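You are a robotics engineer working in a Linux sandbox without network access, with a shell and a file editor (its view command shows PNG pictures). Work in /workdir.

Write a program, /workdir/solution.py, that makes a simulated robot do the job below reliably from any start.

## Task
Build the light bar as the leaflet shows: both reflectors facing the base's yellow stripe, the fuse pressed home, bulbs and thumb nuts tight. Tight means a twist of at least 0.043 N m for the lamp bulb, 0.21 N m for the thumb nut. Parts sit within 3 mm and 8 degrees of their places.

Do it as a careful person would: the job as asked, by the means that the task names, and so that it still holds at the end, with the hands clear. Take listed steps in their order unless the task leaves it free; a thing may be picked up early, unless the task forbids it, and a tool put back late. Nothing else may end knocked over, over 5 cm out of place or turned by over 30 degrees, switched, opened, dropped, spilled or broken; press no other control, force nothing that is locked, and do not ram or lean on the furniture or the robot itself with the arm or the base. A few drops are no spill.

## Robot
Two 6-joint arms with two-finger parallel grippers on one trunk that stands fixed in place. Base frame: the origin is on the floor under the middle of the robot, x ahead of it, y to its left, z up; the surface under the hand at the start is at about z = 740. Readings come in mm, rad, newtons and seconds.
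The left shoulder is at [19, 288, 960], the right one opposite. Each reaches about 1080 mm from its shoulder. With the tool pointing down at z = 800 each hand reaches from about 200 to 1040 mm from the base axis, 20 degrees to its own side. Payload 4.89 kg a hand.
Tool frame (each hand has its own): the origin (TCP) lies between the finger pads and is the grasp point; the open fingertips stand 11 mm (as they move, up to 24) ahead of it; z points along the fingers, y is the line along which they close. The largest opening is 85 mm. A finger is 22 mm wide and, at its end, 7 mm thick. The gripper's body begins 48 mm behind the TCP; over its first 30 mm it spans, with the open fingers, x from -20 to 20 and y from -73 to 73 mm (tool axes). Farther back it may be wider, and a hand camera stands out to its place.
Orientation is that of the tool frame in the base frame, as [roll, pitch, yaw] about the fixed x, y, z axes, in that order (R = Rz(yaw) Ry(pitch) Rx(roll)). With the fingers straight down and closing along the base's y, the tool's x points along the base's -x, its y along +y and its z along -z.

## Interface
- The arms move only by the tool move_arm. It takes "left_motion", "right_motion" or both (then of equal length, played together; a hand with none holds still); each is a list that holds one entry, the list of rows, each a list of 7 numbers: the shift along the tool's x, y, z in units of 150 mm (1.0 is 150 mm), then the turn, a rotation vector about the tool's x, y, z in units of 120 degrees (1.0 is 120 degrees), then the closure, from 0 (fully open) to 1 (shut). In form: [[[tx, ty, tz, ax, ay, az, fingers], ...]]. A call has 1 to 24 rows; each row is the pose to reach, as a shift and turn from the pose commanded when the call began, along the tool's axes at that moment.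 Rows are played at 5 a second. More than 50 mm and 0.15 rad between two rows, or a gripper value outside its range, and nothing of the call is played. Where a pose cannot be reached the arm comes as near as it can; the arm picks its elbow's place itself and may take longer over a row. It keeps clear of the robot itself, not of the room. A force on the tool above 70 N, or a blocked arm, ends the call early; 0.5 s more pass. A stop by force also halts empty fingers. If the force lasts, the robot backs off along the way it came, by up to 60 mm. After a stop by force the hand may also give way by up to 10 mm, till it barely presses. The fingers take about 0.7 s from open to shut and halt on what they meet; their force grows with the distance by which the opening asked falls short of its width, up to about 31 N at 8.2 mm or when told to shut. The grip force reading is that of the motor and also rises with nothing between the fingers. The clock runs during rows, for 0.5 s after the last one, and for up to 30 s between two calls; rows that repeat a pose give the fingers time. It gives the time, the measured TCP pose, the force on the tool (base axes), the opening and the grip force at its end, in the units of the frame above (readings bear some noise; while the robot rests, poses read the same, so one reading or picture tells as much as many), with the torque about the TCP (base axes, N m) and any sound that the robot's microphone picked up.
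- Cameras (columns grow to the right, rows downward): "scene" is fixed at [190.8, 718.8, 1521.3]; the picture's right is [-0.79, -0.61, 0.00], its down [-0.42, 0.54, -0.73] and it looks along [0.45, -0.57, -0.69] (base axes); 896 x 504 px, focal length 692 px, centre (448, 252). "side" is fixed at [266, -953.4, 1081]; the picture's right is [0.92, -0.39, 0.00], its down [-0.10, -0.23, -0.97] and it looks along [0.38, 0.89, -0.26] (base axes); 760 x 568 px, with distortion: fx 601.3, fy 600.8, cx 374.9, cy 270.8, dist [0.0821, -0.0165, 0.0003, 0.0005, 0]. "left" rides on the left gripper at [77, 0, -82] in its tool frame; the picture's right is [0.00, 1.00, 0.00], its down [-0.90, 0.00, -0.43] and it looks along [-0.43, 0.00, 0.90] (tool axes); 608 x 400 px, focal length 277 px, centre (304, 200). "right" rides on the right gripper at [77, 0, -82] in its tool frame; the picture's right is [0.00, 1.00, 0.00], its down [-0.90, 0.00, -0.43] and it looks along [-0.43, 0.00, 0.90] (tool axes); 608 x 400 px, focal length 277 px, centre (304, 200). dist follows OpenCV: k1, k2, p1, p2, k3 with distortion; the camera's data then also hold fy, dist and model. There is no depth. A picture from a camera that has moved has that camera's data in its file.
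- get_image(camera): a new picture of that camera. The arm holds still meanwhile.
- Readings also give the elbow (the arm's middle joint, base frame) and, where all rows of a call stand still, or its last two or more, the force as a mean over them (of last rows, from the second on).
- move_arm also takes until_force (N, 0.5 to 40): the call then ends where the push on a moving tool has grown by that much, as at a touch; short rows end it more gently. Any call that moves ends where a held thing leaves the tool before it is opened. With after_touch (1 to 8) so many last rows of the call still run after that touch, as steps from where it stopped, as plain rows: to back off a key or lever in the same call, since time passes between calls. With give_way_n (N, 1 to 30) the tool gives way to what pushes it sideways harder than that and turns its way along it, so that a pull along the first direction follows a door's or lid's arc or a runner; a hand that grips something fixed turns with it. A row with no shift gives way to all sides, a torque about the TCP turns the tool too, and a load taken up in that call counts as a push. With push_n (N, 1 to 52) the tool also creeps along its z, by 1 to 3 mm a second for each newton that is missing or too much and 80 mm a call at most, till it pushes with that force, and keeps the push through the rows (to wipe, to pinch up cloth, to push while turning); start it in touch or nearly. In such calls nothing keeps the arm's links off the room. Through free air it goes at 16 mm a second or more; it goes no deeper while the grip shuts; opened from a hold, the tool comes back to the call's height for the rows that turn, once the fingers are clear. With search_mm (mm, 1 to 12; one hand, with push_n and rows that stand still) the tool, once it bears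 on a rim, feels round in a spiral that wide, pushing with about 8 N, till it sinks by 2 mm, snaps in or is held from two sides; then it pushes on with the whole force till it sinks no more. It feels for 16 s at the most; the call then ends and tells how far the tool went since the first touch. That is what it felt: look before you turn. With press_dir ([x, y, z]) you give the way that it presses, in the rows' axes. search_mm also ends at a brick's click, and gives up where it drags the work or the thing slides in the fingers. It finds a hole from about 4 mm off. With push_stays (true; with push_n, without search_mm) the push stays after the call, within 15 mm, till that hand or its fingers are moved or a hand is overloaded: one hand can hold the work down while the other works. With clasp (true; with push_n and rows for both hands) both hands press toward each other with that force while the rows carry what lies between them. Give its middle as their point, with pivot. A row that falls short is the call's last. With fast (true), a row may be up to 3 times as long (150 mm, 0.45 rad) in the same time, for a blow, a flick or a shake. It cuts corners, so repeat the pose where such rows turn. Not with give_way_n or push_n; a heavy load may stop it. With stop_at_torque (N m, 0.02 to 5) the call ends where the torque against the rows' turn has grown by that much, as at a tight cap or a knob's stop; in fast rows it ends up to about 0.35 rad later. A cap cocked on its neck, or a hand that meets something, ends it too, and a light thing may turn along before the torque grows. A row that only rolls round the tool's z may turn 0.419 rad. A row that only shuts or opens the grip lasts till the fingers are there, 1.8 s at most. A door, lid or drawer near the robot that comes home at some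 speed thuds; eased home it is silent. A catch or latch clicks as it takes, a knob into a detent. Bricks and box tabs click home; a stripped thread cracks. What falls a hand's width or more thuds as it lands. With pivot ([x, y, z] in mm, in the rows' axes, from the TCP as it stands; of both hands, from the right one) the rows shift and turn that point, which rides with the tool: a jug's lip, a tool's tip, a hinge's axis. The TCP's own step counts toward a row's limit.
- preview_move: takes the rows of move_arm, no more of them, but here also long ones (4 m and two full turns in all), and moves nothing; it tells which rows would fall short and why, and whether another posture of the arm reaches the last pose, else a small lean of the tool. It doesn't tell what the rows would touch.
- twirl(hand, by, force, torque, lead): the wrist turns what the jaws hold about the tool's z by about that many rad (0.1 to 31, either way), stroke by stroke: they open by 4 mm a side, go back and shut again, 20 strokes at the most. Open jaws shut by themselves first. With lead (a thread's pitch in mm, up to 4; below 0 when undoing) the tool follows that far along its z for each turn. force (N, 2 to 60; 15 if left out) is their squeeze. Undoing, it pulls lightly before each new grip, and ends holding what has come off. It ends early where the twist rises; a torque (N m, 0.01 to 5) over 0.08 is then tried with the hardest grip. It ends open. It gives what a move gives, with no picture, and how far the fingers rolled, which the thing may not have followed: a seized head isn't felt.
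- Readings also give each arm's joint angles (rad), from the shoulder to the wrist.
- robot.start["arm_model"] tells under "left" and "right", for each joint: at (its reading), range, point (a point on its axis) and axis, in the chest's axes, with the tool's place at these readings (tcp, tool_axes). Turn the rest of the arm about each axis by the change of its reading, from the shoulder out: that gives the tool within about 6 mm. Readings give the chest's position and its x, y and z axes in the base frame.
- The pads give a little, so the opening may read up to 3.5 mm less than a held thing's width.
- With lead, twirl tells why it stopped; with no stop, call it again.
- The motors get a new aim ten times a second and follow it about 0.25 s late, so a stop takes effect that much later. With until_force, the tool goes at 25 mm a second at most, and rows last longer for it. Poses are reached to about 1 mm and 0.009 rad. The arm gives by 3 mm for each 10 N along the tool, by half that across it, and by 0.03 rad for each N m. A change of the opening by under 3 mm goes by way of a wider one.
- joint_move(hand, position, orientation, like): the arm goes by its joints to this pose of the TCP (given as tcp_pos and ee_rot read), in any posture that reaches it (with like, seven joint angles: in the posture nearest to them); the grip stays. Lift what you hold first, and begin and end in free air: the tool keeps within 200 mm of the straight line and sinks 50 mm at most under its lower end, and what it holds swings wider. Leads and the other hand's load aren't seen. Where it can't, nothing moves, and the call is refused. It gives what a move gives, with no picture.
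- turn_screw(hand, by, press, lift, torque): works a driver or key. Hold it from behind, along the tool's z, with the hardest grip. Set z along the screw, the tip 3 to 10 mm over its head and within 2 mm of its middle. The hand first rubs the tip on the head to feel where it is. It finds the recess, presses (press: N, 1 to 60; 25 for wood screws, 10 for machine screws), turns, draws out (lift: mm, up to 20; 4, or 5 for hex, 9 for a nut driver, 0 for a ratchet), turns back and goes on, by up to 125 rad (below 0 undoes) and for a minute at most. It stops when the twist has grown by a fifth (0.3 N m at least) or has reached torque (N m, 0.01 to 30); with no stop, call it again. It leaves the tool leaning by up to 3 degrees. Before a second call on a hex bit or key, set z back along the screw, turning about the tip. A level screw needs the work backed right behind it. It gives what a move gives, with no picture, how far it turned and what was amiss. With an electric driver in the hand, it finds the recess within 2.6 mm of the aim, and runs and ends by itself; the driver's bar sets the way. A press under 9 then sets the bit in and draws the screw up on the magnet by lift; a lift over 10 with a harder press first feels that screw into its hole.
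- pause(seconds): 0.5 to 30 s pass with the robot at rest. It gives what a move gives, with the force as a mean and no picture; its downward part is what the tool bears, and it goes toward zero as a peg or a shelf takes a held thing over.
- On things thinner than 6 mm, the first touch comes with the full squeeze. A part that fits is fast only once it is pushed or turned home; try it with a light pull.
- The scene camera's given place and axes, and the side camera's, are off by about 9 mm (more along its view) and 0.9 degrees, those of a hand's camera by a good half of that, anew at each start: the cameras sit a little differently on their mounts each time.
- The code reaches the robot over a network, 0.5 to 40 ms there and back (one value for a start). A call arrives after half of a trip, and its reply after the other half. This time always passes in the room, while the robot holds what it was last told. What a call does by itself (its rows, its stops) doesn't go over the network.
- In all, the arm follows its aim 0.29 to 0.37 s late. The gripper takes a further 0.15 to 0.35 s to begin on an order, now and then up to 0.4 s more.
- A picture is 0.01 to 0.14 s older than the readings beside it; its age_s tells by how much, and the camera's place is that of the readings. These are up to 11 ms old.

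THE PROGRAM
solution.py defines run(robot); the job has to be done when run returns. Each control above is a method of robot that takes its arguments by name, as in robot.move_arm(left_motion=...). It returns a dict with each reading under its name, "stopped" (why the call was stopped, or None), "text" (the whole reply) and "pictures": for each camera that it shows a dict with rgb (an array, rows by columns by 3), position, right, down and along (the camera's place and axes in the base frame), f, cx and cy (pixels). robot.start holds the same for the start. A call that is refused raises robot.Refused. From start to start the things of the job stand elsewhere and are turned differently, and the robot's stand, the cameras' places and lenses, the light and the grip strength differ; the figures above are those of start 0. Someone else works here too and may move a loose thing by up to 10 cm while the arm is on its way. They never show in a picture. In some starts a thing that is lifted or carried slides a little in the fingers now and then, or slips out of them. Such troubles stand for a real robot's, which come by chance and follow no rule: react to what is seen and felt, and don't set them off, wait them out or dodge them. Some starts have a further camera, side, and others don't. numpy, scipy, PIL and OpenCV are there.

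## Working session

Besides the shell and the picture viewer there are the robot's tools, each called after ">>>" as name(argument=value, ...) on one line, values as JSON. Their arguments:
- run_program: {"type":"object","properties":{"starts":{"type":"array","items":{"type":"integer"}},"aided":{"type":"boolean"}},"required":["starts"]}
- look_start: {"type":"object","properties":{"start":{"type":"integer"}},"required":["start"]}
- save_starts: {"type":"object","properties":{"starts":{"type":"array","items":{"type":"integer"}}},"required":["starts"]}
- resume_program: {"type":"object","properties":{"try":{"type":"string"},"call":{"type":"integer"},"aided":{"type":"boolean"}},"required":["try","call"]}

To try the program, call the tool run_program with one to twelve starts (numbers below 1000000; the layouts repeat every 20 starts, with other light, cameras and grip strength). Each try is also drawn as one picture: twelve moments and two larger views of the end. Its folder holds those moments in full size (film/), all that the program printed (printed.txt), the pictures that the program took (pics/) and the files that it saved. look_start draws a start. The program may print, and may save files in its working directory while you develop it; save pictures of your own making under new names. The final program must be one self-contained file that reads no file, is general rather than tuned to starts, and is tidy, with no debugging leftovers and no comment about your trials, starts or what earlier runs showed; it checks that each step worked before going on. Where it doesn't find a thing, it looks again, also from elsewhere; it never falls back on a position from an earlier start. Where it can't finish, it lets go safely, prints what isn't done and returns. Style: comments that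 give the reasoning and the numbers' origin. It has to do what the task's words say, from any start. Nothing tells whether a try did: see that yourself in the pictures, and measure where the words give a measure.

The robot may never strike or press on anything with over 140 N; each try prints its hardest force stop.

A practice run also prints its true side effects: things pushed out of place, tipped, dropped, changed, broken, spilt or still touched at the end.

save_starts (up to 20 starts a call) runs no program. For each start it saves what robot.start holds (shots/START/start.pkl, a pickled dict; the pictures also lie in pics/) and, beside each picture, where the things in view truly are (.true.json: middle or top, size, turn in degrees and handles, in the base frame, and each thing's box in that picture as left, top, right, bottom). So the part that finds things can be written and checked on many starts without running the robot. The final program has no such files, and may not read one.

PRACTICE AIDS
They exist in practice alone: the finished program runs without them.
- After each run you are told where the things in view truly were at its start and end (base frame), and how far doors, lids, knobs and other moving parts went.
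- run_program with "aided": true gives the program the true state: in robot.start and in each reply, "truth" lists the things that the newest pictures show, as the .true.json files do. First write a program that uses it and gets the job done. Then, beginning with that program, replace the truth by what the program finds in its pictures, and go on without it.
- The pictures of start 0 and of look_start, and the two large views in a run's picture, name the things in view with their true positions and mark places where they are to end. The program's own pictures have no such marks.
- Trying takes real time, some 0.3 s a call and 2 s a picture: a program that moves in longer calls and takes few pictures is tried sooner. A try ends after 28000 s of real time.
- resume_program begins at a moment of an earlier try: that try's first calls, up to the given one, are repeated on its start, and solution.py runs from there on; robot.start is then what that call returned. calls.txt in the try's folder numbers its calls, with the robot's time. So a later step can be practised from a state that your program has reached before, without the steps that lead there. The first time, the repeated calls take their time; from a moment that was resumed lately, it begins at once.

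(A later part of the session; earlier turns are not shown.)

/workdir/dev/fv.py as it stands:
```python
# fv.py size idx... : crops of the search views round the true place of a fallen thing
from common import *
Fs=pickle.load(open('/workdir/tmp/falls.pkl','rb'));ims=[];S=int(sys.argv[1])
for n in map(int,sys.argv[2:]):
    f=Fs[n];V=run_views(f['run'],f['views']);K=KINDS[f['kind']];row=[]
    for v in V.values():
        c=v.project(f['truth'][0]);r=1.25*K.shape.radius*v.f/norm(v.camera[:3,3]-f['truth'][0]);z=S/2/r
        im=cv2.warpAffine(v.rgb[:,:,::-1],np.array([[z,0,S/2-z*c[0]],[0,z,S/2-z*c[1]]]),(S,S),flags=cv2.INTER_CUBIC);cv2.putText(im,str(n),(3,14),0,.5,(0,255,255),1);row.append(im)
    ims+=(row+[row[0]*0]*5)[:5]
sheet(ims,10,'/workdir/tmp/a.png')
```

>>> run_program(starts=[106,107,108,109,110,111,118,119,120,134], aided=true)

```text
start 106: the program ran to its end; ended at 2213 s after 939 calls; force stops 0; side effects: none; picture: runs/014_start106/film.png
truly, at the start (base frame, mm): light bar base middle [735.0, -30.0, 802.0], turned -90.0 degrees; thrust bush middle [621.0, -89.0, 745.0], turned 13.0 degrees; gear wheel middle [638.0, 260.0, 749.0], turned 50.0 degrees; worm motor middle [843.0, 434.0, 749.0], turned 83.0 degrees; lamp reflector middle [578.0, 336.0, 770.0], turned -1.0 degrees; lens dome middle [786.0, 292.0, 794.0], turned 89.0 degrees; thrust bush middle [581.0, -221.0, 745.0], turned 24.0 degrees; gear wheel middle [509.0, -275.0, 749.0], turned -92.0 degrees; worm motor middle [549.0, -346.0, 749.0], turned -110.0 degrees; lamp reflector middle [849.0, -215.0, 770.0], turned -77.0 degrees; lens dome middle [700.0, -335.0, 794.0], turned -82.0 degrees; diamond mirror middle [576.0, 180.0, 775.0], turned 77.0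 degrees; centre cover middle [677.0, -505.0, 790.0], turned 71.0 degrees; lamp bulb middle [687.0, 460.0, 764.0], turned -8.0 degrees; thumb nut middle [612.0, -163.0, 748.0], turned 133.0 degrees; lamp bulb middle [514.0, -29.0, 764.0], turned -71.0 degrees
truly, at the end (base frame, mm): light bar base middle [735.0, -30.0, 802.0], turned -90.0 degrees; thrust bush middle [735.0, 75.0, 759.0], turned -2.0 degrees; gear wheel middle [735.0, 75.0, 773.0], turned -90.0 degrees; worm motor middle [759.0, 42.0, 769.0], turned 90.0 degrees; lamp reflector middle [736.0, 76.0, 804.0], turned -90.0 degrees; lens dome middle [735.0, 66.0, 808.0], turned 90.0 degrees; thrust bush middle [735.0, -135.0, 759.0], turned 24.0 degrees; gear wheel middle [734.0, -134.0, 773.0], turned -90.0 degrees; worm motor middle [759.0, -101.0, 769.0], turned -90.0 degrees; lamp reflector middle [736.0, -134.0, 804.0], turned -90.0 degrees; lens dome middle [735.0, -126.0, 808.0], turned -90.0 degrees; diamond mirror middle [735.0, -30.0, 789.0], turned 45.0 degrees; centre cover middle [734.0, -30.0, 812.0], turned -90.0 degrees; lamp bulb middle [735.0, 75.0, 801.0], turned -52.0 degrees; thumb nut middle [695.0, -30.0, 859.0], turned 116.0 degrees; lamp bulb middle [735.0, -135.0, 801.0], turned -92.0 degrees
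Trying again: the motor has slipped out of the fingers.
Trying again: the motor has slipped out of the fingers.
Trying again: the amber dome has slipped out of the fingers.
Trying again: the cover has slipped out of the fingers.
The light bar is built.
real 2343 cpu 227 MB 556

start 107: the program ran to its end; ended at 1948 s after 853 calls; force stops 0; side effects: none; picture: runs/014_start107/film.png
truly, at the start (base frame, mm): light bar base middle [678.0, -113.0, 802.0], turned -92.0 degrees; thrust bush middle [491.0, 84.0, 745.0], turned 50.0 degrees; gear wheel middle [411.0, 86.0, 749.0], turned -88.0 degrees; worm motor middle [697.0, 244.0, 749.0], turned -166.0 degrees; lamp reflector middle [537.0, 166.0, 770.0], turned 162.0 degrees; lens dome middle [568.0, 292.0, 794.0], turned 81.0 degrees; thrust bush middle [455.0, -415.0, 745.0], turned -101.0 degrees; gear wheel middle [501.0, -317.0, 749.0], turned 32.0 degrees; worm motor middle [512.0, -436.0, 749.0], turned 11.0 degrees; lamp reflector middle [562.0, -611.0, 770.0], turned 104.0 degrees; lens dome middle [827.0, -505.0, 794.0], turned 103.0 degrees; diamond mirror middle [524.0, -119.0, 775.0], turned 35.0 degrees; centre cover middle [622.0, -436.0, 790.0], turned 5.0 degrees; lamp bulb middle [412.0, -15.0, 764.0], turned -158.0 degrees; thumb nut middle [493.0, -183.0, 748.0], turned 110.0 degrees; lamp bulb middle [550.0, 45.0, 764.0], turned -160.0 degrees
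truly, at the end (base frame, mm): light bar base middle [678.0, -113.0, 802.0], turned -92.0 degrees; thrust bush middle [681.0, -8.0, 759.0], turned 45.0 degrees; gear wheel middle [682.0, -9.0, 773.0], turned -92.0 degrees; worm motor middle [704.0, -43.0, 769.0], turned -92.0 degrees; lamp reflector middle [684.0, -8.0, 804.0], turned -92.0 degrees; lens dome middle [681.0, -17.0, 808.0], turned 88.0 degrees; thrust bush middle [674.0, -218.0, 759.0], turned -79.0 degrees; gear wheel middle [674.0, -219.0, 773.0], turned 88.0 degrees; worm motor middle [699.0, -186.0, 769.0], turned -92.0 degrees; lamp reflector middle [675.0, -219.0, 804.0], turned -92.0 degrees; lens dome middle [674.0, -210.0, 808.0], turned -92.0 degrees; diamond mirror middle [678.0, -113.0, 789.0], turned 42.0 degrees; centre cover middle [677.0, -113.0, 812.0], turned 88.0 degrees; lamp bulb middle [674.0, -218.0, 801.0], turned 168.0 degrees; thumb nut middle [638.0, -112.0, 859.0], turned 80.0 degrees; lamp bulb middle [681.0, -8.0, 801.0], turned -162.0 degrees
Trying again: the red dome has slipped out of the fingers.
Trying again: the amber dome has slipped out of the fingers.
Trying again: the cover has slipped out of the fingers.
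The light bar is built.
real 2128 cpu 151 MB 547

start 108: the program ran to its end; ended at 2350 s after 922 calls; force stops 0; side effects: lb cover on the floor; picture: runs/014_start108/film.png
truly, at the start (base frame, mm): light bar base middle [818.0, 37.0, 802.0], turned -94.0 degrees; thrust bush middle [687.0, -39.0, 745.0], turned -96.0 degrees; gear wheel middle [600.0, 280.0, 749.0], turned 8.0 degrees; worm motor middle [578.0, 368.0, 749.0], turned 161.0 degrees; lamp reflector middle [748.0, 281.0, 770.0], turned -77.0 degrees; lens dome middle [1034.0, 289.0, 794.0], turned 78.0 degrees; thrust bush middle [626.0, -153.0, 745.0], turned 2.0 degrees; gear wheel middle [833.0, -424.0, 749.0], turned -45.0 degrees; worm motor middle [616.0, -236.0, 749.0], turned 134.0 degrees; lamp reflector middle [628.0, -321.0, 770.0], turned -95.0 degrees; lens dome middle [854.0, -249.0, 794.0], turned 92.0 degrees; diamond mirror middle [700.0, 478.0, 775.0], turned -29.0 degrees; centre cover middle [712.0, -269.0, 790.0], turned -10.0 degrees; lamp bulb middle [685.0, 94.0, 764.0], turned -132.0 degrees; thumb nut middle [650.0, -90.0, 748.0], turned -166.0 degrees; lamp bulb middle [670.0, 350.0, 764.0], turned 156.0 degrees
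truly, at the end (base frame, mm): light bar base middle [818.0, 37.0, 802.0], turned -93.0 degrees; thrust bush middle [824.0, 142.0, 759.0], turned -68.0 degrees; gear wheel middle [825.0, 141.0, 773.0], turned -93.0 degrees; worm motor middle [847.0, 107.0, 769.0], turned 87.0 degrees; lamp reflector middle [827.0, 142.0, 804.0], turned -94.0 degrees; lens dome middle [824.0, 133.0, 808.0], turned 87.0 degrees; thrust bush middle [812.0, -69.0, 759.0], turned 18.0 degrees; gear wheel middle [812.0, -68.0, 773.0], turned 87.0 degrees; worm motor middle [838.0, -37.0, 769.0], turned -93.0 degrees; lamp reflector middle [814.0, -68.0, 804.0], turned -93.0 degrees; lens dome middle [813.0, -60.0, 808.0], turned -93.0 degrees; diamond mirror middle [818.0, 36.0, 789.0], turned -138.0 degrees; centre cover middle [468.0, -403.0, 28.0], turned -67.0 degrees; lamp bulb middle [812.0, -68.0, 801.0], turned -148.0 degrees; thumb nut middle [858.0, 34.0, 859.0], turned 146.0 degrees; lamp bulb middle [824.0, 142.0, 801.0], turned 145.0 degrees
Trying again: the motor has slipped out of the fingers.
Trying again: the motor has slipped out of the fingers.
Trying again: the thumb nut has been moved.
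Trying again: the fuse has slipped out of the fingers.
Trying again: the fuse lies where neither hand can take it.
Trying again: the fuse lies where neither hand can take it.
Trying again: the fuse lies where neither hand can take it.
Trying again: the fuse lies where neither hand can take it.
Trying again: the fuse lies where neither hand can take it.
Trying again: the fuse lies where neither hand can take it.
GIVEN UP fuse LookupError('too many attempts') 
Trying again: the cover has slipped out of the fingers.
GIVEN UP cover LookupError('the cover is nowhere to be seen') 
Not fitted: fuse, cover.
real 2572 cpu 493 MB 668

start 109: the program ran to its end; ended at 2970 s after 1337 calls; force stops 0; side effects: none; picture: runs/014_start109/film.png
truly, at the start (base frame, mm): light bar base middle [722.0, -66.0, 802.0], turned -88.0 degrees; thrust bush middle [596.0, 35.0, 745.0], turned -89.0 degrees; gear wheel middle [538.0, 154.0, 749.0], turned 54.0 degrees; worm motor middle [456.0, 122.0, 749.0], turned 24.0 degrees; lamp reflector middle [689.0, 166.0, 770.0], turned -27.0 degrees; lens dome middle [647.0, 351.0, 794.0], turned -69.0 degrees; thrust bush middle [565.0, -107.0, 745.0], turned 9.0 degrees; gear wheel middle [483.0, -293.0, 749.0], turned -87.0 degrees; worm motor middle [564.0, -316.0, 749.0], turned -65.0 degrees; lamp reflector middle [535.0, -495.0, 770.0], turned -18.0 degrees; lens dome middle [826.0, -447.0, 794.0], turned 25.0 degrees; diamond mirror middle [504.0, 283.0, 775.0], turned 178.0 degrees; centre cover middle [665.0, -387.0, 790.0], turned 10.0 degrees; lamp bulb middle [505.0, -177.0, 764.0], turned -125.0 degrees; thumb nut middle [447.0, -110.0, 748.0], turned 164.0 degrees; lamp bulb middle [609.0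, 175.0, 764.0], turned -107.0 degrees
truly, at the end (base frame, mm): light bar base middle [722.0, -66.0, 802.0], turned -88.0 degrees; thrust bush middle [719.0, 38.0, 759.0], turned -88.0 degrees; gear wheel middle [718.0, 38.0, 773.0], turned -89.0 degrees; worm motor middle [744.0, 6.0, 769.0], turned -88.0 degrees; lamp reflector middle [720.0, 38.0, 804.0], turned -89.0 degrees; lens dome middle [719.0, 30.0, 808.0], turned 92.0 degrees; thrust bush middle [725.0, -171.0, 759.0], turned -14.0 degrees; gear wheel middle [725.0, -171.0, 773.0], turned 88.0 degrees; worm motor middle [748.0, -137.0, 769.0], turned -88.0 degrees; lamp reflector middle [727.0, -171.0, 804.0], turned -93.0 degrees; lens dome middle [889.0, -395.0, 815.0], turned -11.0 degrees; diamond mirror middle [722.0, -66.0, 789.0], turned 137.0 degrees; centre cover middle [667.0, -228.0, 778.0], turned -129.0 degrees; lamp bulb middle [725.0, -171.0, 801.0], turned -136.0 degrees; thumb nut middle [762.0, -65.0, 859.0], turned 169.0 degrees; lamp bulb middle [719.0, 39.0, 801.0], turned -122.0 degrees
Trying again: the motor has slipped out of the fingers.
Trying again: the motor lies where neither hand can take it.
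Trying again: the motor has slipped out of the fingers.
Trying again: the red dome has been moved.
Trying again: the red dome has slipped out of the fingers.
Trying again: the amber dome has slipped out of the fingers.
GIVEN UP amber dome LookupError('the amber dome is nowhere to be seen') 
Trying again: the cover has slipped out of the fingers.
GIVEN UP cover LookupError('the cover is nowhere to be seen') 
Trying again: the thumb nut does not seem to sit in its place.
Not fitted: amber dome, cover.
real 3048 cpu 521 MB 694

start 110: the program ran to its end; ended at 2512 s after 1146 calls; force stops 0; side effects: lb cover on the floor; picture: runs/014_start110/film.png
truly, at the start (base frame, mm): light bar base middle [815.0, -133.0, 802.0], turned -94.0 degrees; thrust bush middle [691.0, -193.0, 745.0], turned -137.0 degrees; gear wheel middle [587.0, 190.0, 749.0], turned -112.0 degrees; worm motor middle [714.0, 102.0, 749.0], turned 83.0 degrees; lamp reflector middle [642.0, 323.0, 770.0], turned 170.0 degrees; lens dome middle [799.0, 306.0, 794.0], turned 135.0 degrees; thrust bush middle [684.0, -73.0, 745.0], turned -13.0 degrees; gear wheel middle [593.0, -353.0, 749.0], turned 165.0 degrees; worm motor middle [589.0, -460.0, 749.0], turned -38.0 degrees; lamp reflector middle [617.0, -541.0, 770.0], turned 88.0 degrees; lens dome middle [962.0, -433.0, 794.0], turned 4.0 degrees; diamond mirror middle [877.0, 114.0, 775.0], turned -110.0 degrees; centre cover middle [743.0, -463.0, 790.0], turned 7.0 degrees; lamp bulb middle [563.0, -69.0, 764.0], turned -170.0 degrees; thumb nut middle [603.0, -177.0, 748.0], turned 142.0 degrees; lamp bulb middle [555.0, -142.0, 764.0], turned 122.0 degrees
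truly, at the end (base frame, mm): light bar base middle [815.0, -133.0, 802.0], turned -94.0 degrees; thrust bush middle [808.0, -238.0, 759.0], turned 161.0 degrees; gear wheel middle [822.0, -28.0, 773.0], turned 86.0 degrees; worm motor middle [844.0, -63.0, 769.0], turned 86.0 degrees; lamp reflector middle [824.0, -28.0, 804.0], turned -94.0 degrees; lens dome middle [822.0, -37.0, 808.0], turned 86.0 degrees; thrust bush middle [823.0, -27.0, 759.0], turned -30.0 degrees; gear wheel middle [807.0, -237.0, 773.0], turned -94.0 degrees; worm motor middle [834.0, -206.0, 769.0], turned -94.0 degrees; lamp reflector middle [810.0, -237.0, 804.0], turned -94.0 degrees; lens dome middle [809.0, -230.0, 808.0], turned -94.0 degrees; diamond mirror middle [815.0, -133.0, 789.0], turned -140.0 degrees; centre cover middle [271.0, -278.0, 50.0], turned 18.0 degrees; lamp bulb middle [822.0, -28.0, 801.0], turned -165.0 degrees; thumb nut middle [775.0, -130.0, 859.0], turned -176.0 degrees; lamp bulb middle [808.0, -237.0, 801.0], turned 105.0 degrees
Trying again: the motor has slipped out of the fingers.
Trying again: the red dome has slipped out of the fingers.
Trying again: the cover has slipped out of the fingers.
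GIVEN UP cover LookupError('the cover is nowhere to be seen') 
Trying again: the thumb nut has been moved.
Not fitted: cover.
real 2787 cpu 379 MB 670

start 111: the program ran to its end; ended at 2232 s after 878 calls; force stops 0; side effects: none; picture: runs/014_start111/film.png
truly, at the start (base frame, mm): light bar base middle [712.0, 52.0, 802.0], turned -91.0 degrees; thrust bush middle [453.0, 221.0, 745.0], turned -5.0 degrees; gear wheel middle [555.0, 246.0, 749.0], turned -103.0 degrees; worm motor middle [562.0, 418.0, 749.0], turned 44.0 degrees; lamp reflector middle [753.0, 303.0, 770.0], turned 50.0 degrees; lens dome middle [760.0, 486.0, 794.0], turned -96.0 degrees; thrust bush middle [493.0, -69.0, 745.0], turned -108.0 degrees; gear wheel middle [495.0, -174.0, 749.0], turned -146.0 degrees; worm motor middle [506.0, -265.0, 749.0], turned -29.0 degrees; lamp reflector middle [498.0, -405.0, 770.0], turned 19.0 degrees; lens dome middle [728.0, -353.0, 794.0], turned -97.0 degrees; diamond mirror middle [567.0, 326.0, 775.0], turned -35.0 degrees; centre cover middle [603.0, -251.0, 790.0], turned -3.0 degrees; lamp bulb middle [653.0, 358.0, 764.0], turned 134.0 degrees; thumb nut middle [474.0, -7.0, 748.0], turned -78.0 degrees; lamp bulb middle [560.0, 98.0, 764.0], turned -30.0 degrees
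truly, at the end (base frame, mm): light bar base middle [712.0, 52.0, 802.0], turned -91.0 degrees; thrust bush middle [715.0, 157.0, 759.0], turned -3.0 degrees; gear wheel middle [715.0, 156.0, 773.0], turned 89.0 degrees; worm motor middle [738.0, 122.0, 769.0], turned 88.0 degrees; lamp reflector middle [717.0, 156.0, 804.0], turned -91.0 degrees; lens dome middle [714.0, 148.0, 808.0], turned 89.0 degrees; thrust bush middle [710.0, -53.0, 759.0], turned -109.0 degrees; gear wheel middle [710.0, -53.0, 773.0], turned -91.0 degrees; worm motor middle [735.0, -20.0, 769.0], turned -92.0 degrees; lamp reflector middle [712.0, -53.0, 804.0], turned -92.0 degrees; lens dome middle [710.0, -45.0, 808.0], turned -92.0 degrees; diamond mirror middle [712.0, 51.0, 789.0], turned -46.0 degrees; centre cover middle [712.0, 52.0, 812.0], turned 89.0 degrees; lamp bulb middle [715.0, 157.0, 801.0], turned 127.0 degrees; thumb nut middle [672.0, 53.0, 859.0], turned -130.0 degrees; lamp bulb middle [710.0, -53.0, 801.0], turned -41.0 degrees
Trying again: the motor is not between the fingers.
Trying again: the motor has slipped out of the fingers.
Trying again: the fuse has slipped out of the fingers.
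Trying again: the fuse lies where neither hand can take it.
Trying again: the fuse lies where neither hand can take it.
Trying again: the fuse lies where neither hand can take it.
Trying again: the fuse lies where neither hand can take it.
Trying again: the fuse lies where neither hand can take it.
Trying again: the fuse lies where neither hand can take it.
GIVEN UP fuse LookupError('too many attempts') 
Trying again: the amber dome has slipped out of the fingers.
Trying again: the cover has slipped out of the fingers.
Not fitted: fuse.
real 2472 cpu 331 MB 539

start 118: the program ran to its end; ended at 2517 s after 1097 calls; force stops 0; side effects: lb cover on the floor; picture: runs/014_start118/film.png
truly, at the start (base frame, mm): light bar base middle [785.0, -80.0, 802.0], turned -90.0 degrees; thrust bush middle [677.0, -137.0, 745.0], turned 158.0 degrees; gear wheel middle [582.0, 135.0, 749.0], turned -72.0 degrees; worm motor middle [576.0, 219.0, 749.0], turned -134.0 degrees; lamp reflector middle [699.0, 249.0, 770.0], turned 97.0 degrees; lens dome middle [878.0, 252.0, 794.0], turned -15.0 degrees; thrust bush middle [644.0, -236.0, 745.0], turned -75.0 degrees; gear wheel middle [584.0, -396.0, 749.0], turned 14.0 degrees; worm motor middle [816.0, -456.0, 749.0], turned 111.0 degrees; lamp reflector middle [648.0, -600.0, 770.0], turned 36.0 degrees; lens dome middle [1009.0, -438.0, 794.0], turned -7.0 degrees; diamond mirror middle [933.0, -100.0, 775.0], turned -176.0 degrees; centre cover middle [697.0, -369.0, 790.0], turned -29.0 degrees; lamp bulb middle [670.0, 183.0, 764.0], turned 133.0 degrees; thumb nut middle [675.0, 36.0, 748.0], turned 93.0 degrees; lamp bulb middle [718.0, 141.0, 764.0], turned -11.0 degrees
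truly, at the end (base frame, mm): light bar base middle [785.0, -80.0, 802.0], turned -90.0 degrees; thrust bush middle [785.0, 25.0, 759.0], turned -140.0 degrees; gear wheel middle [785.0, 26.0, 773.0], turned -90.0 degrees; worm motor middle [809.0, -8.0, 769.0], turned -90.0 degrees; lamp reflector middle [787.0, 26.0, 804.0], turned -90.0 degrees; lens dome middle [784.0, 17.0, 808.0], turned 90.0 degrees; thrust bush middle [785.0, -185.0, 759.0], turned -74.0 degrees; gear wheel middle [785.0, -185.0, 773.0], turned 90.0 degrees; worm motor middle [809.0, -151.0, 769.0], turned -90.0 degrees; lamp reflector middle [787.0, -185.0, 804.0], turned -90.0 degrees; lens dome middle [785.0, -176.0, 808.0], turned -90.0 degrees; diamond mirror middle [784.0, -79.0, 789.0], turned -134.0 degrees; centre cover middle [455.0, 14.0, 28.0], turned 4.0 degrees; lamp bulb middle [785.0, 25.0, 801.0], turned 110.0 degrees; thumb nut middle [745.0, -80.0, 859.0], turned 110.0 degrees; lamp bulb middle [785.0, -185.0, 801.0], turned -46.0 degrees
Trying again: the motor is not where it was.
Trying again: the fuse has been moved.
Trying again: the fuse is not where it was.
Trying again: the red dome has slipped out of the fingers.
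Trying again: the amber dome has slipped out of the fingers.
Trying again: the cover has slipped out of the fingers.
GIVEN UP cover LookupError('the cover is nowhere to be seen') 
Trying again: the thumb nut is not where it was.
Not fitted: cover.
real 2799 cpu 384 MB 696

start 119: the program ran to its end; ended at 2070 s after 847 calls; force stops 0; side effects: none; picture: runs/014_start119/film.png
truly, at the start (base frame, mm): light bar base middle [808.0, -91.0, 802.0], turned -89.0 degrees; thrust bush middle [655.0, -112.0, 745.0], turned -96.0 degrees; gear wheel middle [609.0, 231.0, 749.0], turned 160.0 degrees; worm motor middle [736.0, 285.0, 749.0], turned 70.0 degrees; lamp reflector middle [705.0, 417.0, 770.0], turned -104.0 degrees; lens dome middle [959.0, 240.0, 794.0], turned -11.0 degrees; thrust bush middle [602.0, -267.0, 745.0], turned 61.0 degrees; gear wheel middle [623.0, -447.0, 749.0], turned -10.0 degrees; worm motor middle [820.0, -564.0, 749.0], turned 99.0 degrees; lamp reflector middle [622.0, -194.0, 770.0], turned -27.0 degrees; lens dome middle [956.0, -469.0, 794.0], turned 5.0 degrees; diamond mirror middle [783.0, 158.0, 775.0], turned 176.0 degrees; centre cover middle [726.0, -420.0, 790.0], turned -9.0 degrees; lamp bulb middle [673.0, 110.0, 764.0], turned 168.0 degrees; thumb nut middle [558.0, -16.0, 748.0], turned 9.0 degrees; lamp bulb middle [568.0, 106.0, 764.0], turned 78.0 degrees
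truly, at the end (base frame, mm): light bar base middle [807.0, -91.0, 802.0], turned -89.0 degrees; thrust bush middle [807.0, 13.0, 759.0], turned -109.0 degrees; gear wheel middle [806.0, 14.0, 773.0], turned 91.0 degrees; worm motor middle [576.0, -119.0, 752.0], turned -177.0 degrees; lamp reflector middle [809.0, 14.0, 804.0], turned -89.0 degrees; lens dome middle [807.0, 5.0, 808.0], turned 90.0 degrees; thrust bush middle [809.0, -196.0, 759.0], turned 57.0 degrees; gear wheel middle [809.0, -196.0, 773.0], turned 91.0 degrees; worm motor middle [832.0, -163.0, 769.0], turned -89.0 degrees; lamp reflector middle [811.0, -196.0, 804.0], turned -89.0 degrees; lens dome middle [809.0, -187.0, 808.0], turned -89.0 degrees; diamond mirror middle [808.0, -91.0, 789.0], turned 136.0 degrees; centre cover middle [807.0, -91.0, 812.0], turned -89.0 degrees; lamp bulb middle [806.0, 14.0, 801.0], turned 168.0 degrees; thumb nut middle [847.0, -91.0, 859.0], turned 152.0 degrees; lamp bulb middle [809.0, -196.0, 801.0], turned 45.0 degrees
Trying again: the motor has slipped out of the fingers.
Trying again: the motor could not be reached: the fingers met something.
Trying again: the motor could not be reached: the fingers met something.
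Trying again: the motor could not be reached: the fingers met something.
Trying again: the motor lies where neither hand can take it.
Trying again: the motor lies where neither hand can take it.
Trying again: the motor lies where neither hand can take it.
GIVEN UP motor LookupError('too many attempts') 
Trying again: the reflector is not where it was.
Trying again: the cover has slipped out of the fingers.
Not fitted: motor.
real 2240 cpu 221 MB 546

start 120: the program ran to its end; ended at 2391 s after 950 calls; force stops 0; side effects: none; picture: runs/014_start120/film.png
truly, at the start (base frame, mm): light bar base middle [719.0, -56.0, 802.0], turned -91.0 degrees; thrust bush middle [573.0, -63.0, 745.0], turned -31.0 degrees; gear wheel middle [591.0, 219.0, 749.0], turned -32.0 degrees; worm motor middle [504.0, 258.0, 749.0], turned -35.0 degrees; lamp reflector middle [729.0, 477.0, 770.0], turned -170.0 degrees; lens dome middle [784.0, 327.0, 794.0], turned -107.0 degrees; thrust bush middle [534.0, -193.0, 745.0], turned -47.0 degrees; gear wheel middle [486.0, -427.0, 749.0], turned -94.0 degrees; worm motor middle [483.0, -267.0, 749.0], turned 59.0 degrees; lamp reflector middle [602.0, -477.0, 770.0], turned -89.0 degrees; lens dome middle [783.0, -357.0, 794.0], turned -42.0 degrees; diamond mirror middle [714.0, 202.0, 775.0], turned -42.0 degrees; centre cover middle [581.0, -321.0, 790.0], turned -4.0 degrees; lamp bulb middle [637.0, 337.0, 764.0], turned 69.0 degrees; thumb nut middle [578.0, -134.0, 748.0], turned 84.0 degrees; lamp bulb middle [599.0, 286.0, 764.0], turned -101.0 degrees
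truly, at the end (base frame, mm): light bar base middle [719.0, -56.0, 802.0], turned -91.0 degrees; thrust bush middle [721.0, 49.0, 759.0], turned -59.0 degrees; gear wheel middle [721.0, 50.0, 773.0], turned 89.0 degrees; worm motor middle [746.0, 13.0, 769.0], turned -76.0 degrees; lamp reflector middle [723.0, 49.0, 804.0], turned -91.0 degrees; lens dome middle [721.0, 41.0, 808.0], turned 89.0 degrees; thrust bush middle [717.0, -161.0, 759.0], turned -32.0 degrees; gear wheel middle [717.0, -160.0, 773.0], turned 89.0 degrees; worm motor middle [483.0, -267.0, 749.0], turned 59.0 degrees; lamp reflector middle [719.0, -160.0, 804.0], turned -93.0 degrees; lens dome middle [717.0, -152.0, 808.0], turned -91.0 degrees; diamond mirror middle [719.0, -56.0, 789.0], turned -46.0 degrees; centre cover middle [719.0, -55.0, 812.0], turned -91.0 degrees; lamp bulb middle [721.0, 49.0, 801.0], turned 43.0 degrees; thumb nut middle [679.0, -55.0, 859.0], turned 28.0 degrees; lamp bulb middle [717.0, -161.0, 801.0], turned -133.0 degrees
Trying again: the motor has slipped out of the fingers.
Trying again: the motor could not be reached: the fingers met something.
Trying again: the motor could not be reached: the fingers met something.
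Trying again: the motor could not be reached: the fingers met something.
Trying again: the motor lies where neither hand can take it.
Trying again: the motor lies where neither hand can take it.
Trying again: the motor lies where neither hand can take it.
GIVEN UP motor LookupError('too many attempts') 
Trying again: the motor lies where neither hand can take it.
Trying again: the motor lies where neither hand can take it.
Trying again: the motor lies where neither hand can take it.
Trying again: the motor lies where neither hand can take it.
Trying again: the motor lies where neither hand can take it.
Trying again: the motor lies where neither hand can take it.
Trying again: the motor lies where neither hand can take it.
GIVEN UP motor LookupError('too many attempts') 
Trying again: the amber dome has slipped out of the fingers.
Trying again: the cover has slipped out of the fingers.
Trying again: the thumb nut has been moved.
Trying again: the thumb nut has been moved.
Not fitted: motor, motor.
real 2463 cpu 356 MB 572

start 134: the program ran to its end; ended at 1851 s after 803 calls; force stops 0; side effects: none; picture: runs/014_start134/film.png
truly, at the start (base frame, mm): light bar base middle [785.0, 70.0, 802.0], turned -90.0 degrees; thrust bush middle [739.0, -155.0, 745.0], turned -149.0 degrees; gear wheel middle [701.0, 407.0, 749.0], turned -130.0 degrees; worm motor middle [832.0, 307.0, 749.0], turned 52.0 degrees; lamp reflector middle [604.0, 385.0, 770.0], turned -148.0 degrees; lens dome middle [865.0, 458.0, 794.0], turned -66.0 degrees; thrust bush middle [546.0, -174.0, 745.0], turned -10.0 degrees; gear wheel middle [663.0, -330.0, 749.0], turned 137.0 degrees; worm motor middle [793.0, -258.0, 749.0], turned 179.0 degrees; lamp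 reflector middle [767.0, -366.0, 770.0], turned 156.0 degrees; lens dome middle [953.0, -267.0, 794.0], turned -23.0 degrees; diamond mirror middle [889.0, 114.0, 775.0], turned -110.0 degrees; centre cover middle [645.0, -193.0, 790.0], turned -16.0 degrees; lamp bulb middle [605.0, 555.0, 764.0], turned 6.0 degrees; thumb nut middle [638.0, 318.0, 748.0], turned -101.0 degrees; lamp bulb middle [589.0, 273.0, 764.0], turned -42.0 degrees
truly, at the end (base frame, mm): light bar base middle [785.0, 70.0, 802.0], turned -90.0 degrees; thrust bush middle [786.0, 175.0, 759.0], turned -119.0 degrees; gear wheel middle [785.0, 175.0, 773.0], turned 90.0 degrees; worm motor middle [809.0, 141.0, 769.0], turned -90.0 degrees; lamp reflector middle [787.0, 176.0, 804.0], turned -90.0 degrees; lens dome middle [786.0, 167.0, 808.0], turned 90.0 degrees; thrust bush middle [785.0, -35.0, 759.0], turned 1.0 degrees; gear wheel middle [785.0, -35.0, 773.0], turned -90.0 degrees; worm motor middle [809.0, -2.0, 769.0], turned -90.0 degrees; lamp reflector middle [787.0, -35.0, 804.0], turned -90.0 degrees; lens dome middle [785.0, -26.0, 808.0], turned -90.0 degrees; diamond mirror middle [785.0, 70.0, 789.0], turned -135.0 degrees; centre cover middle [785.0, 70.0, 812.0], turned -90.0 degrees; lamp bulb middle [785.0, 175.0, 801.0], turned -14.0 degrees; thumb nut middle [825.0, 70.0, 859.0], turned -173.0 degrees; lamp bulb middle [785.0, -35.0, 801.0], turned -61.0 degrees
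Trying again: the red dome has slipped out of the fingers.
Trying again: the cover has slipped out of the fingers.
Trying again: the thumb nut has been moved.
The light bar is built.
real 2075 cpu 118 MB 264
```

```bash
cd /workdir/dev; cp ../tmp/falls.pkl ../tmp/falls013.pkl; cp -r ../src ../tmp/src014; python dr.py 014 2>&1 | cut -c1-170; for s in 108 110 118 109; do echo == $s; grep -B3 -A9 "DROP cover" ../runs/014_start$s/log.txt | cut -c1-170; done
```

```text
0 106 motor 46 [-234  147    9] tilt 180 z [0, 19] | found ([-235, 147, 9], 0) ok
1 106 motor 59 [115 -63  27] tilt 27 z [13, 40] | found ([114, -62, 25], 22) ok
2 106 amber dome 115 [175 -28  64] tilt 9 z [0, 128] | found ([175, -27, 64], 9) ok
3 106 cover 142 [575  88  28] tilt 90 z [0, 56] | found ([574, 88, 28], 90) ok
4 107 red dome 82 [-145   32   64] tilt 9 z [0, 128] | found ([-145, 32, 64], 10) ok
6 107 cover 128 [-16  -1  83] tilt 18 z [27, 140] | found ([-15, -1, 83], 19) ok
7 108 motor 46 [112 -83  12] tilt 90 z [0, 24] | found ([111, -82, 11], 89) ok
8 108 motor 59 [-153 -119    9] tilt 180 z [0, 19] | found ([-154, -120, 10], 0) thumb nut has been moved.
9 108 fuse 93 [0 0 0] tilt None z None | found None fuse lies where neither hand can 
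10 108 cover 155 [ 461 -324 -712] tilt 90 z [-740, -684] | found None GIVEN UP cover LookupError('the cover is nowhere to
11 109 motor 46 [93 62 27] tilt 40 z [12, 42] | found None motor lies where neither hand can
14 109 amber dome 134 [335 156  75] tilt 90 z [0, 151] | found None GIVEN UP amber dome LookupError('the amber dome is 
15 109 cover 192 [161 -61  39] tilt 109 z [-4, 81] | found None GIVEN UP cover LookupError('the cover is nowhere to
16 110 motor 46 [-181  -49   21] tilt 121 z [-1, 44] | found ([-180, -49, 20], 66) ok
17 110 red dome 97 [-215  -11   69] tilt 10 z [0, 138] | found ([-215, -12, 69], 10) ok
18 110 cover 124 [ 183 -532 -690] tilt 172 z [-749, -630] | found None GIVEN UP cover LookupError('the cover is nowhere to
19 111 motor 56 [-296 -127    9] tilt 180 z [0, 19] | found ([-297, -127, 10], 0) ok
20 111 fuse 84 [0 0 0] tilt None z None | found None fuse lies where neither hand can 
21 111 amber dome 131 [202 -16  64] tilt 9 z [0, 128] | found ([202, -15, 64], 10) ok
22 111 cover 149 [16 -1 83] tilt 18 z [27, 139] | found ([17, 0, 83], 19) ok
23 118 red dome 102 [-115    0   72] tilt 3 z [14, 130] | found ([-115, 0, 72], 3) ok
24 118 amber dome 129 [115  26  64] tilt 9 z [0, 128] | found ([116, 26, 64], 9) ok
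25 118 cover 156 [ -94 -330 -712] tilt 90 z [-740, -684] | found None GIVEN UP cover LookupError('the cover is nowhere to
26 119 motor 46 [-71  24  29] tilt 0 z [19, 38] | found ([-70, 25, 27], 79) motor could not be reached: the f
27 119 cover 145 [189 -80  28] tilt 90 z [0, 56] | found ([189, -81, 28], 90) ok
28 120 motor 46 [-67  30  29] tilt 17 z [9, 48] | found ([-66, 30, 29], 84) motor could not be reached: the f
29 120 amber dome 146 [97 -3 68] tilt 0 z [14, 122] | found ([96, -1, 68], 0) ok
30 120 cover 165 [ -42 -240   28] tilt 90 z [0, 56] | found ([-43, -240, 28], 90) thumb nut has been moved.
31 134 red dome 82 [-248    4   64] tilt 9 z [0, 128] | found ([-248, 4, 63], 9) ok
32 134 cover 110 [  49 -191   50] tilt 170 z [-12, 112] | found ([48, -191, 50], 170) thumb nut has been moved.
33
== 108
682 move_arm right 22  t=1496.0 [818.7, 32.6, 995.8] [-3.14, 0.171, -1.635] F [-0.3, 0.5, 0.1] M [0.0, -0.01, 0.02] w 16.3 0.0   
#T lens dome (813.0, -60.0, 808.0) -93.0 0 (754.0, 862.0)
#T centre cover (534.0, 69.0, 776.0) 137.0 103 (733.0, 819.0)
## DROP cover 18 24 height 139 [819.85  37.09]
683 pause {'seconds': 0.5} {'heard': 'thud'}
#T centre cover (534.0, -333.0, 112.0) 65.0 116 (49.0, 175.0)
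684 move_arm right 2  t=1498.7 [818.6, 32.7, 995.8] [-3.14, 0.171, -1.635] F [0.7, -0.7, 0.6] M [0.02, -0.01, 0.01] w 0.4 19.7  heard: thud {'heard': 'thud'}
#T centre cover (468.0, -403.0, 28.0) -67.0 90 (0.0, 56.0)
685 pause {'seconds': 1.0} 
686 move_arm right 2  t=1501.6 [818.6, 32.7, 995.8] [-3.14, 0.171, -1.635] F [0.8, -0.5, 0.2] M [0.0, 0.01, -0.01] w 26.2 0.1   
687 move_arm right 8  t=1503.9 [810.3, 28.3, 1040.6] [-3.14, 0.171, -1.635] F [0.0, 0.4, -0.2] M [0.01, 0.01, 0.02] w 26.2 0.1   
## PRINT Trying again: the cover has slipped out of the fingers.
688 move_arm right 22  t=1509.1 [796.6, 41.1, 1021.8] [3.096, -0.168, 2.108] F [-1.1, -0.2, 0.2] M [-0.02, 0.0, 0.01] w 26.2 0.1   
== 110
788 move_arm right 20  t=1438.3 [813.1, -134.0, 996.8] [3.14, 0.0, -1.632] F [0.3, 0.4, 0.0] M [0.01, 0.02, -0.04] w 16.6 0.0  heard: thud {'heard': 'thud'}
#T centre cover (297.0, -230.0, 73.0) -88.0 107 (27.0, 118.0)
#T thumb nut (596.0, -178.0, 748.0) 171.0 0 (740.0, 756.0)
## DROP cover 16 23 height 141 [ 812.52 -133.27]
789 pause {'seconds': 0.5} 
#T centre cover (285.0, -264.0, 54.0) 29.0 162 (-3.0, 112.0)
790 move_arm right 2  t=1440.9 [813.1, -134.3, 997.0] [3.14, 0.0, -1.634] F [-0.2, 0.2, 0.5] M [0.0, 0.0, 0.01] w 0.1 19.5   
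#T centre cover (271.0, -278.0, 50.0) 18.0 172 (-9.0, 110.0)
791 pause {'seconds': 1.0} 
792 move_arm right 2  t=1444.1 [813.1, -134.3, 997.0] [3.14, 0.0, -1.634] F [-0.3, -0.5, -0.1] M [0.02, 0.0, 0.03] w 26.1 0.1   
793 move_arm right 9  t=1446.6 [813.0, -134.5, 1043.0] [3.14, 0.0, -1.634] F [-0.7, -0.1, -0.8] M [0.02, -0.01, -0.01] w 26.1 0.0   
## PRINT Trying again: the cover has slipped out of the fingers.
794 move_arm right 22  t=1451.8 [821.4, -127.3, 1024.9] [3.035, 0.003, 2.119] F [0.4, 0.3, -0.2] M [-0.03, -0.01, 0.02] w 26.1 0.1   
== 118
712 move_arm right 18  t=1437.7 [762.2, -151.5, 991.8] [3.14, -0.005, -2.073] F [-0.7, 0.1, 0.0] M [-0.01, 0.0, 0.01] w 16.6 0.1  heard: thud {'heard': 'thud'}
#T lens dome (785.0, -176.0, 808.0) -90.0 0 (754.0, 862.0)
#T centre cover (278.0, -314.0, 91.0) -102.0 112 (8.0, 175.0)
## DROP cover 14 26 height 137 [ 762.45 -152.83]
713 pause {'seconds': 0.5} {'heard': 'thud'}
#T centre cover (368.0, -12.0, 74.0) -43.0 94 (3.0, 145.0)
714 move_arm right 2  t=1440.2 [762.1, -151.7, 991.5] [3.14, -0.003, -2.075] F [0.6, 0.5, 0.1] M [-0.01, -0.02, -0.01] w 0.2 22.3   
#T centre cover (455.0, 14.0, 28.0) 4.0 90 (0.0, 56.0)
715 pause {'seconds': 1.0} 
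716 move_arm right 2  t=1443.1 [762.1, -151.7, 991.5] [3.14, -0.003, -2.075] F [-0.5, -0.4, 0.8] M [0.0, 0.0, 0.03] w 26.4 0.0   
717 move_arm right 9  t=1445.7 [762.6, -151.5, 1036.8] [3.14, -0.003, -2.075] F [0.5, -0.2, -0.7] M [-0.01, -0.05, 0.01] w 26.4 0.1   
## PRINT Trying again: the cover has slipped out of the fingers.
718 move_arm right 22  t=1450.8 [773.4, -145.6, 1019.0] [3.033, -0.046, 1.707] F [-0.2, 0.3, -0.3] M [-0.01, -0.02, -0.02] w 26.4 0.0   
== 109
#T gear wheel (725.0, -171.0, 773.0) 88.0 0 (764.0, 782.0)
#T lamp reflector (727.0, -171.0, 804.0) -93.0 0 (774.0, 834.0)
#T centre cover (666.0, -228.0, 779.0) -128.0 109 (736.0, 821.0)
## DROP cover 12 20 height 138 [720.03 -64.73]
963 pause {'seconds': 0.5} 
964 move_arm right 2  t=1919.3 [720.9, -65.8, 992.4] [3.138, -0.003, -1.536] F [-0.1, -0.3, 0.0] M [0.01, -0.01, 0.0] w 0.0 20.2   
965 pause {'seconds': 1.0} 
966 move_arm right 2  t=1922.4 [720.8, -65.8, 992.4] [3.138, -0.003, -1.536] F [1.1, 0.2, -1.0] M [-0.03, 0.03, -0.05] w 25.8 0.1   
967 move_arm right 9  t=1925.0 [723.5, -65.2, 1038.3] [3.138, -0.003, -1.536] F [-0.2, 0.2, -0.4] M [0.02, -0.02, 0.02] w 25.8 0.1   
## PRINT Trying again: the cover has slipped out of the fingers.
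968 move_arm right 22  t=1930.2 [730.0, -61.4, 1020.8] [3.039, 0.019, 2.236] F [-0.2, 1.2, -0.4] M [-0.04, -0.01, -0.02] w 25.8 0.1   
969 move_arm right 15  t=1933.9 [735.4, -56.8, 1018.5] [-3.138, -0.176, 0.525] F [0.0, 0.0, 0.5] M [-0.04, -0.02, 0.0] w 25.8 0.1   
970 move_arm right 2  t=1935.8 [735.4, -56.8, 1018.5] [-3.138, -0.176, 0.525] F [-0.4, -0.3, -0.2] M [-0.01, -0.02, 0.02] w 85.0 0.0   
```

```bash
cd /workdir/runs; grep -B12 -m1 "not between" 014_start111/log.txt | cut -c1-170; for p in "118 motor.is.not.where motor" "118 nut.is.not.where thumb" "109 red.dome.has.been lens" "108 nut.has.been thumb" "119 reflector.is.not.where reflector" "134 nut.has.been thumb"; do set -- $p; echo "== $p"; n=$(grep -n -m1 "$2" 014_start$1/log.txt | cut -d: -f1); head -$n 014_start$1/log.txt | grep -n "^#T.*$3" | tail -2; echo line $n; done; grep -n -E "fuse" 014_start118/log.txt | cut -c1-200 | head -14; for s in 108 111; do grep -A400 "fuse has slipped" 014_start$s/log.txt | grep -m2 -E "finds fuse" | cut -c1-220;  grep -A400 "fuse has slipped" 014_start$s/log.txt | grep -m1 "## view"; done
```

```text
## view 45
## sight motor [-0.19 -0.27 -0.  ] -0.05 0.65
## move right 2.66 24 30.0 30.0 [735.09 -20.55 759.5 ]
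214 move_arm right 2  t=382.0 [509.8, -258.1, 854.5] [3.137, 0.52, -2.072] F [-0.3, 0.2, 0.4] M [0.02, -0.02, -0.03] w 35.5 0.1   
215 move_arm right 8  t=384.4 [508.5, -259.0, 854.1] [3.137, 0.52, -2.072] F [0.7, 0.6, -1.2] M [0.0, 0.03, 0.02] w 35.5 0.1   
216 move_arm right 5 {'until_force': 4} t=388.3 [509.0, -258.9, 773.3] [3.136, 0.52, -2.08] F [0.0, -0.5, 0.4] M [0.01, 0.0, 0.03] w 35.5 0.2   
#T worm motor (529.0, -213.0, 749.0) -29.0 0 (740.0, 759.0)
217 move_arm right 2  t=390.0 [508.9, -258.8, 773.3] [3.14, 0.529, -2.079] F [0.3, -0.7, 0.4] M [0.01, -0.01, 0.0] w 0.1 29.5   
## gripped 0.1 24
218 pause {'seconds': 1.0} 
219 move_arm right 2  t=393.0 [508.9, -258.8, 773.3] [3.14, 0.529, -2.079] F [-0.4, 0.2, 0.1] M [0.02, 0.01, 0.01] w 36.2 0.1   
220 move_arm right 17  t=397.1 [507.8, -259.4, 904.7] [3.14, 0.529, -2.079] F [-0.3, -0.6, -0.6] M [0.02, 0.01, -0.02] w 36.2 0.1   
## PRINT Trying again: the motor is not between the fingers.
== 118 motor.is.not.where motor
346:#T worm motor (579.0, 214.0, 749.0) -134.0 0 (740.0, 759.0)
348:#T worm motor (606.0, 136.0, 749.0) -115.0 0 (740.0, 759.0)
line 353
== 118 nut.is.not.where thumb
15:#T thumb nut (675.0, 36.0, 748.0) 93.0 0 (740.0, 756.0)
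line 1699
== 109 red.dome.has.been lens
11:#T lens dome (826.0, -447.0, 794.0) 25.0 0 (740.0, 848.0)
910:#T lens dome (595.0, 425.0, 794.0) -70.0 0 (740.0, 848.0)
line 917
== 108 nut.has.been thumb
15:#T thumb nut (650.0, -90.0, 748.0) -166.0 0 (740.0, 756.0)
line 536
== 119 reflector.is.not.where reflector
882:#T lamp reflector (577.0, -240.0, 770.0) -9.0 0 (740.0, 800.0)
884:#T lamp reflector (568.0, -249.0, 770.0) -9.0 0 (740.0, 800.0)
line 890
== 134 nut.has.been thumb
15:#T thumb nut (638.0, 318.0, 748.0) -101.0 0 (740.0, 756.0)
line 1178
150:## finds fuse [([669.0, -125.0, 754.0], 111, 0.52), ([669.0, -125.0, 753.0], 107, 0.52), ([679.0, -89.0, 741.0], 65, 0.31), ([679.0, -88.0, 745.0], 90, 0.26), ([670.0, -123.0, 741.0], 65, 0.26)]
384:## PRINT Trying again: the fuse has been moved.
402:## finds fuse [([669.0, -116.0, 745.0], 90, 0.63), ([669.0, -116.0, 745.0], 89, 0.56), ([669.0, -116.0, 745.0], 88, 0.56), ([673.0, -77.0, 745.0], 90, 0.37), ([673.0, -78.0, 741.0], 65, 0.31)]
723:## ===== fuse 0
729:## sight fuse [-0.47 -0.75  0.  ] -2.41 0.34
730:## PRINT Trying again: the fuse is not where it was.
752:## finds fuse [([669.0, -117.0, 745.0], 90, 0.63), ([669.0, -117.0, 744.0], 90, 0.63), ([669.0, -117.0, 744.0], 88, 0.56), ([669.0, -117.0, 745.0], 94, 0.55), ([673.0, -78.0, 744.0], 90, 0.34)]
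754:## ===== fuse 1
759:## sight fuse [ 0.12  0.42 -0.  ] -2.11 0.35
767:## ways fuse [(18, 1832, 122), (20, 1461, 95), (20, 1461, 95), (22, 1602, 95), (22, 1602, 95), (21, 2467, 142), (21, 2630, 141), (23, 2383, 140), (23, 2871, 143)]
773:## held fuse [-0.56 -0.34 -0.  ] 0.6
779:## held fuse [-0.18 -0.06 -0.  ] 0.45
805:## sight fuse [0.93 0.83 0.  ] 2.46 0.55
806:## SEATED fuse True [-0.83  0.93  0.  ] -177.5
## finds fuse [([767.0, 145.0, 758.0], 90, 0.62), ([767.0, 145.0, 758.0], 87, 0.58), ([767.0, 145.0, 759.0], 93, 0.55), ([767.0, 145.0, 759.0], 79, 0.45), ([794.0, 117.0, 758.0], 90, 0.36)]
## finds fuse [([767.0, 145.0, 758.0], 90, 0.58)]
## view 93
## finds fuse [([624.0, 14.0, 744.0], 90, 0.68), ([624.0, 14.0, 745.0], 90, 0.61), ([624.0, 14.0, 745.0], 92, 0.61), ([616.0, 52.0, 745.0], 90, 0.39), ([616.0, 51.0, 741.0], 65, 0.33)]
## finds fuse [([623.0, 14.0, 745.0], 90, 0.64), ([623.0, 14.0, 745.0], 90, 0.64), ([623.0, 14.0, 745.0], 90, 0.57), ([623.0, 14.0, 745.0], 88, 0.57), ([616.0, 53.0, 745.0], 90, 0.36)]
## view 84
```

```bash
cd /workdir/dev; python fv.py 170 26 28 11 1; grep -h -A2000 "motor has slipped" ../runs/014_start119/log.txt | grep -E "finds motor|^#T worm|## move" | head -12 | cut -c1-210
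```

```text
## finds motor [([831.0, -11.0, 766.0], 90, 0.4), ([831.0, -9.0, 773.0], 96, 0.38), ([832.0, -20.0, 757.0], 5, 0.37), ([831.0, -11.0, 768.0], 65, 0.35), ([831.0, -10.0, 769.0], 75, 0.33)]
## move left 1.07 30 7.0 7.0 [610.68 194.92 750.43]
#T worm motor (832.0, -19.0, 768.0) -89.0 12 (752.0, 784.0)
## finds motor [([831.0, -12.0, 765.0], 79, 0.43), ([834.0, -11.0, 767.0], 83, 0.42), ([833.0, -28.0, 767.0], 85, 0.42), ([831.0, -10.0, 768.0], 96, 0.4), ([832.0, -21.0, 759.0], 13, 0.39)]
## move left 1.08 30 7.0 7.0 [610.7  195.7  750.43]
#T worm motor (832.0, -19.0, 768.0) -88.0 17 (748.0, 787.0)
#T worm motor (833.0, -19.0, 768.0) -88.0 12 (752.0, 784.0)
## finds motor [([833.0, -11.0, 765.0], 79, 0.44), ([834.0, -26.0, 765.0], 64, 0.43), ([834.0, -13.0, 765.0], 64, 0.42), ([832.0, -10.0, 769.0], 96, 0.39), ([831.0, -10.0, 774.0], 123, 0.39)]
## move left 1.08 30 7.0 7.0 [610.72 195.86 750.43]
#T worm motor (833.0, -19.0, 768.0) -88.0 17 (748.0, 787.0)
#T worm motor (833.0, -19.0, 768.0) -88.0 17 (749.0, 786.0)
#T worm motor (833.0, -19.0, 768.0) -88.0 13 (751.0, 785.0)
```

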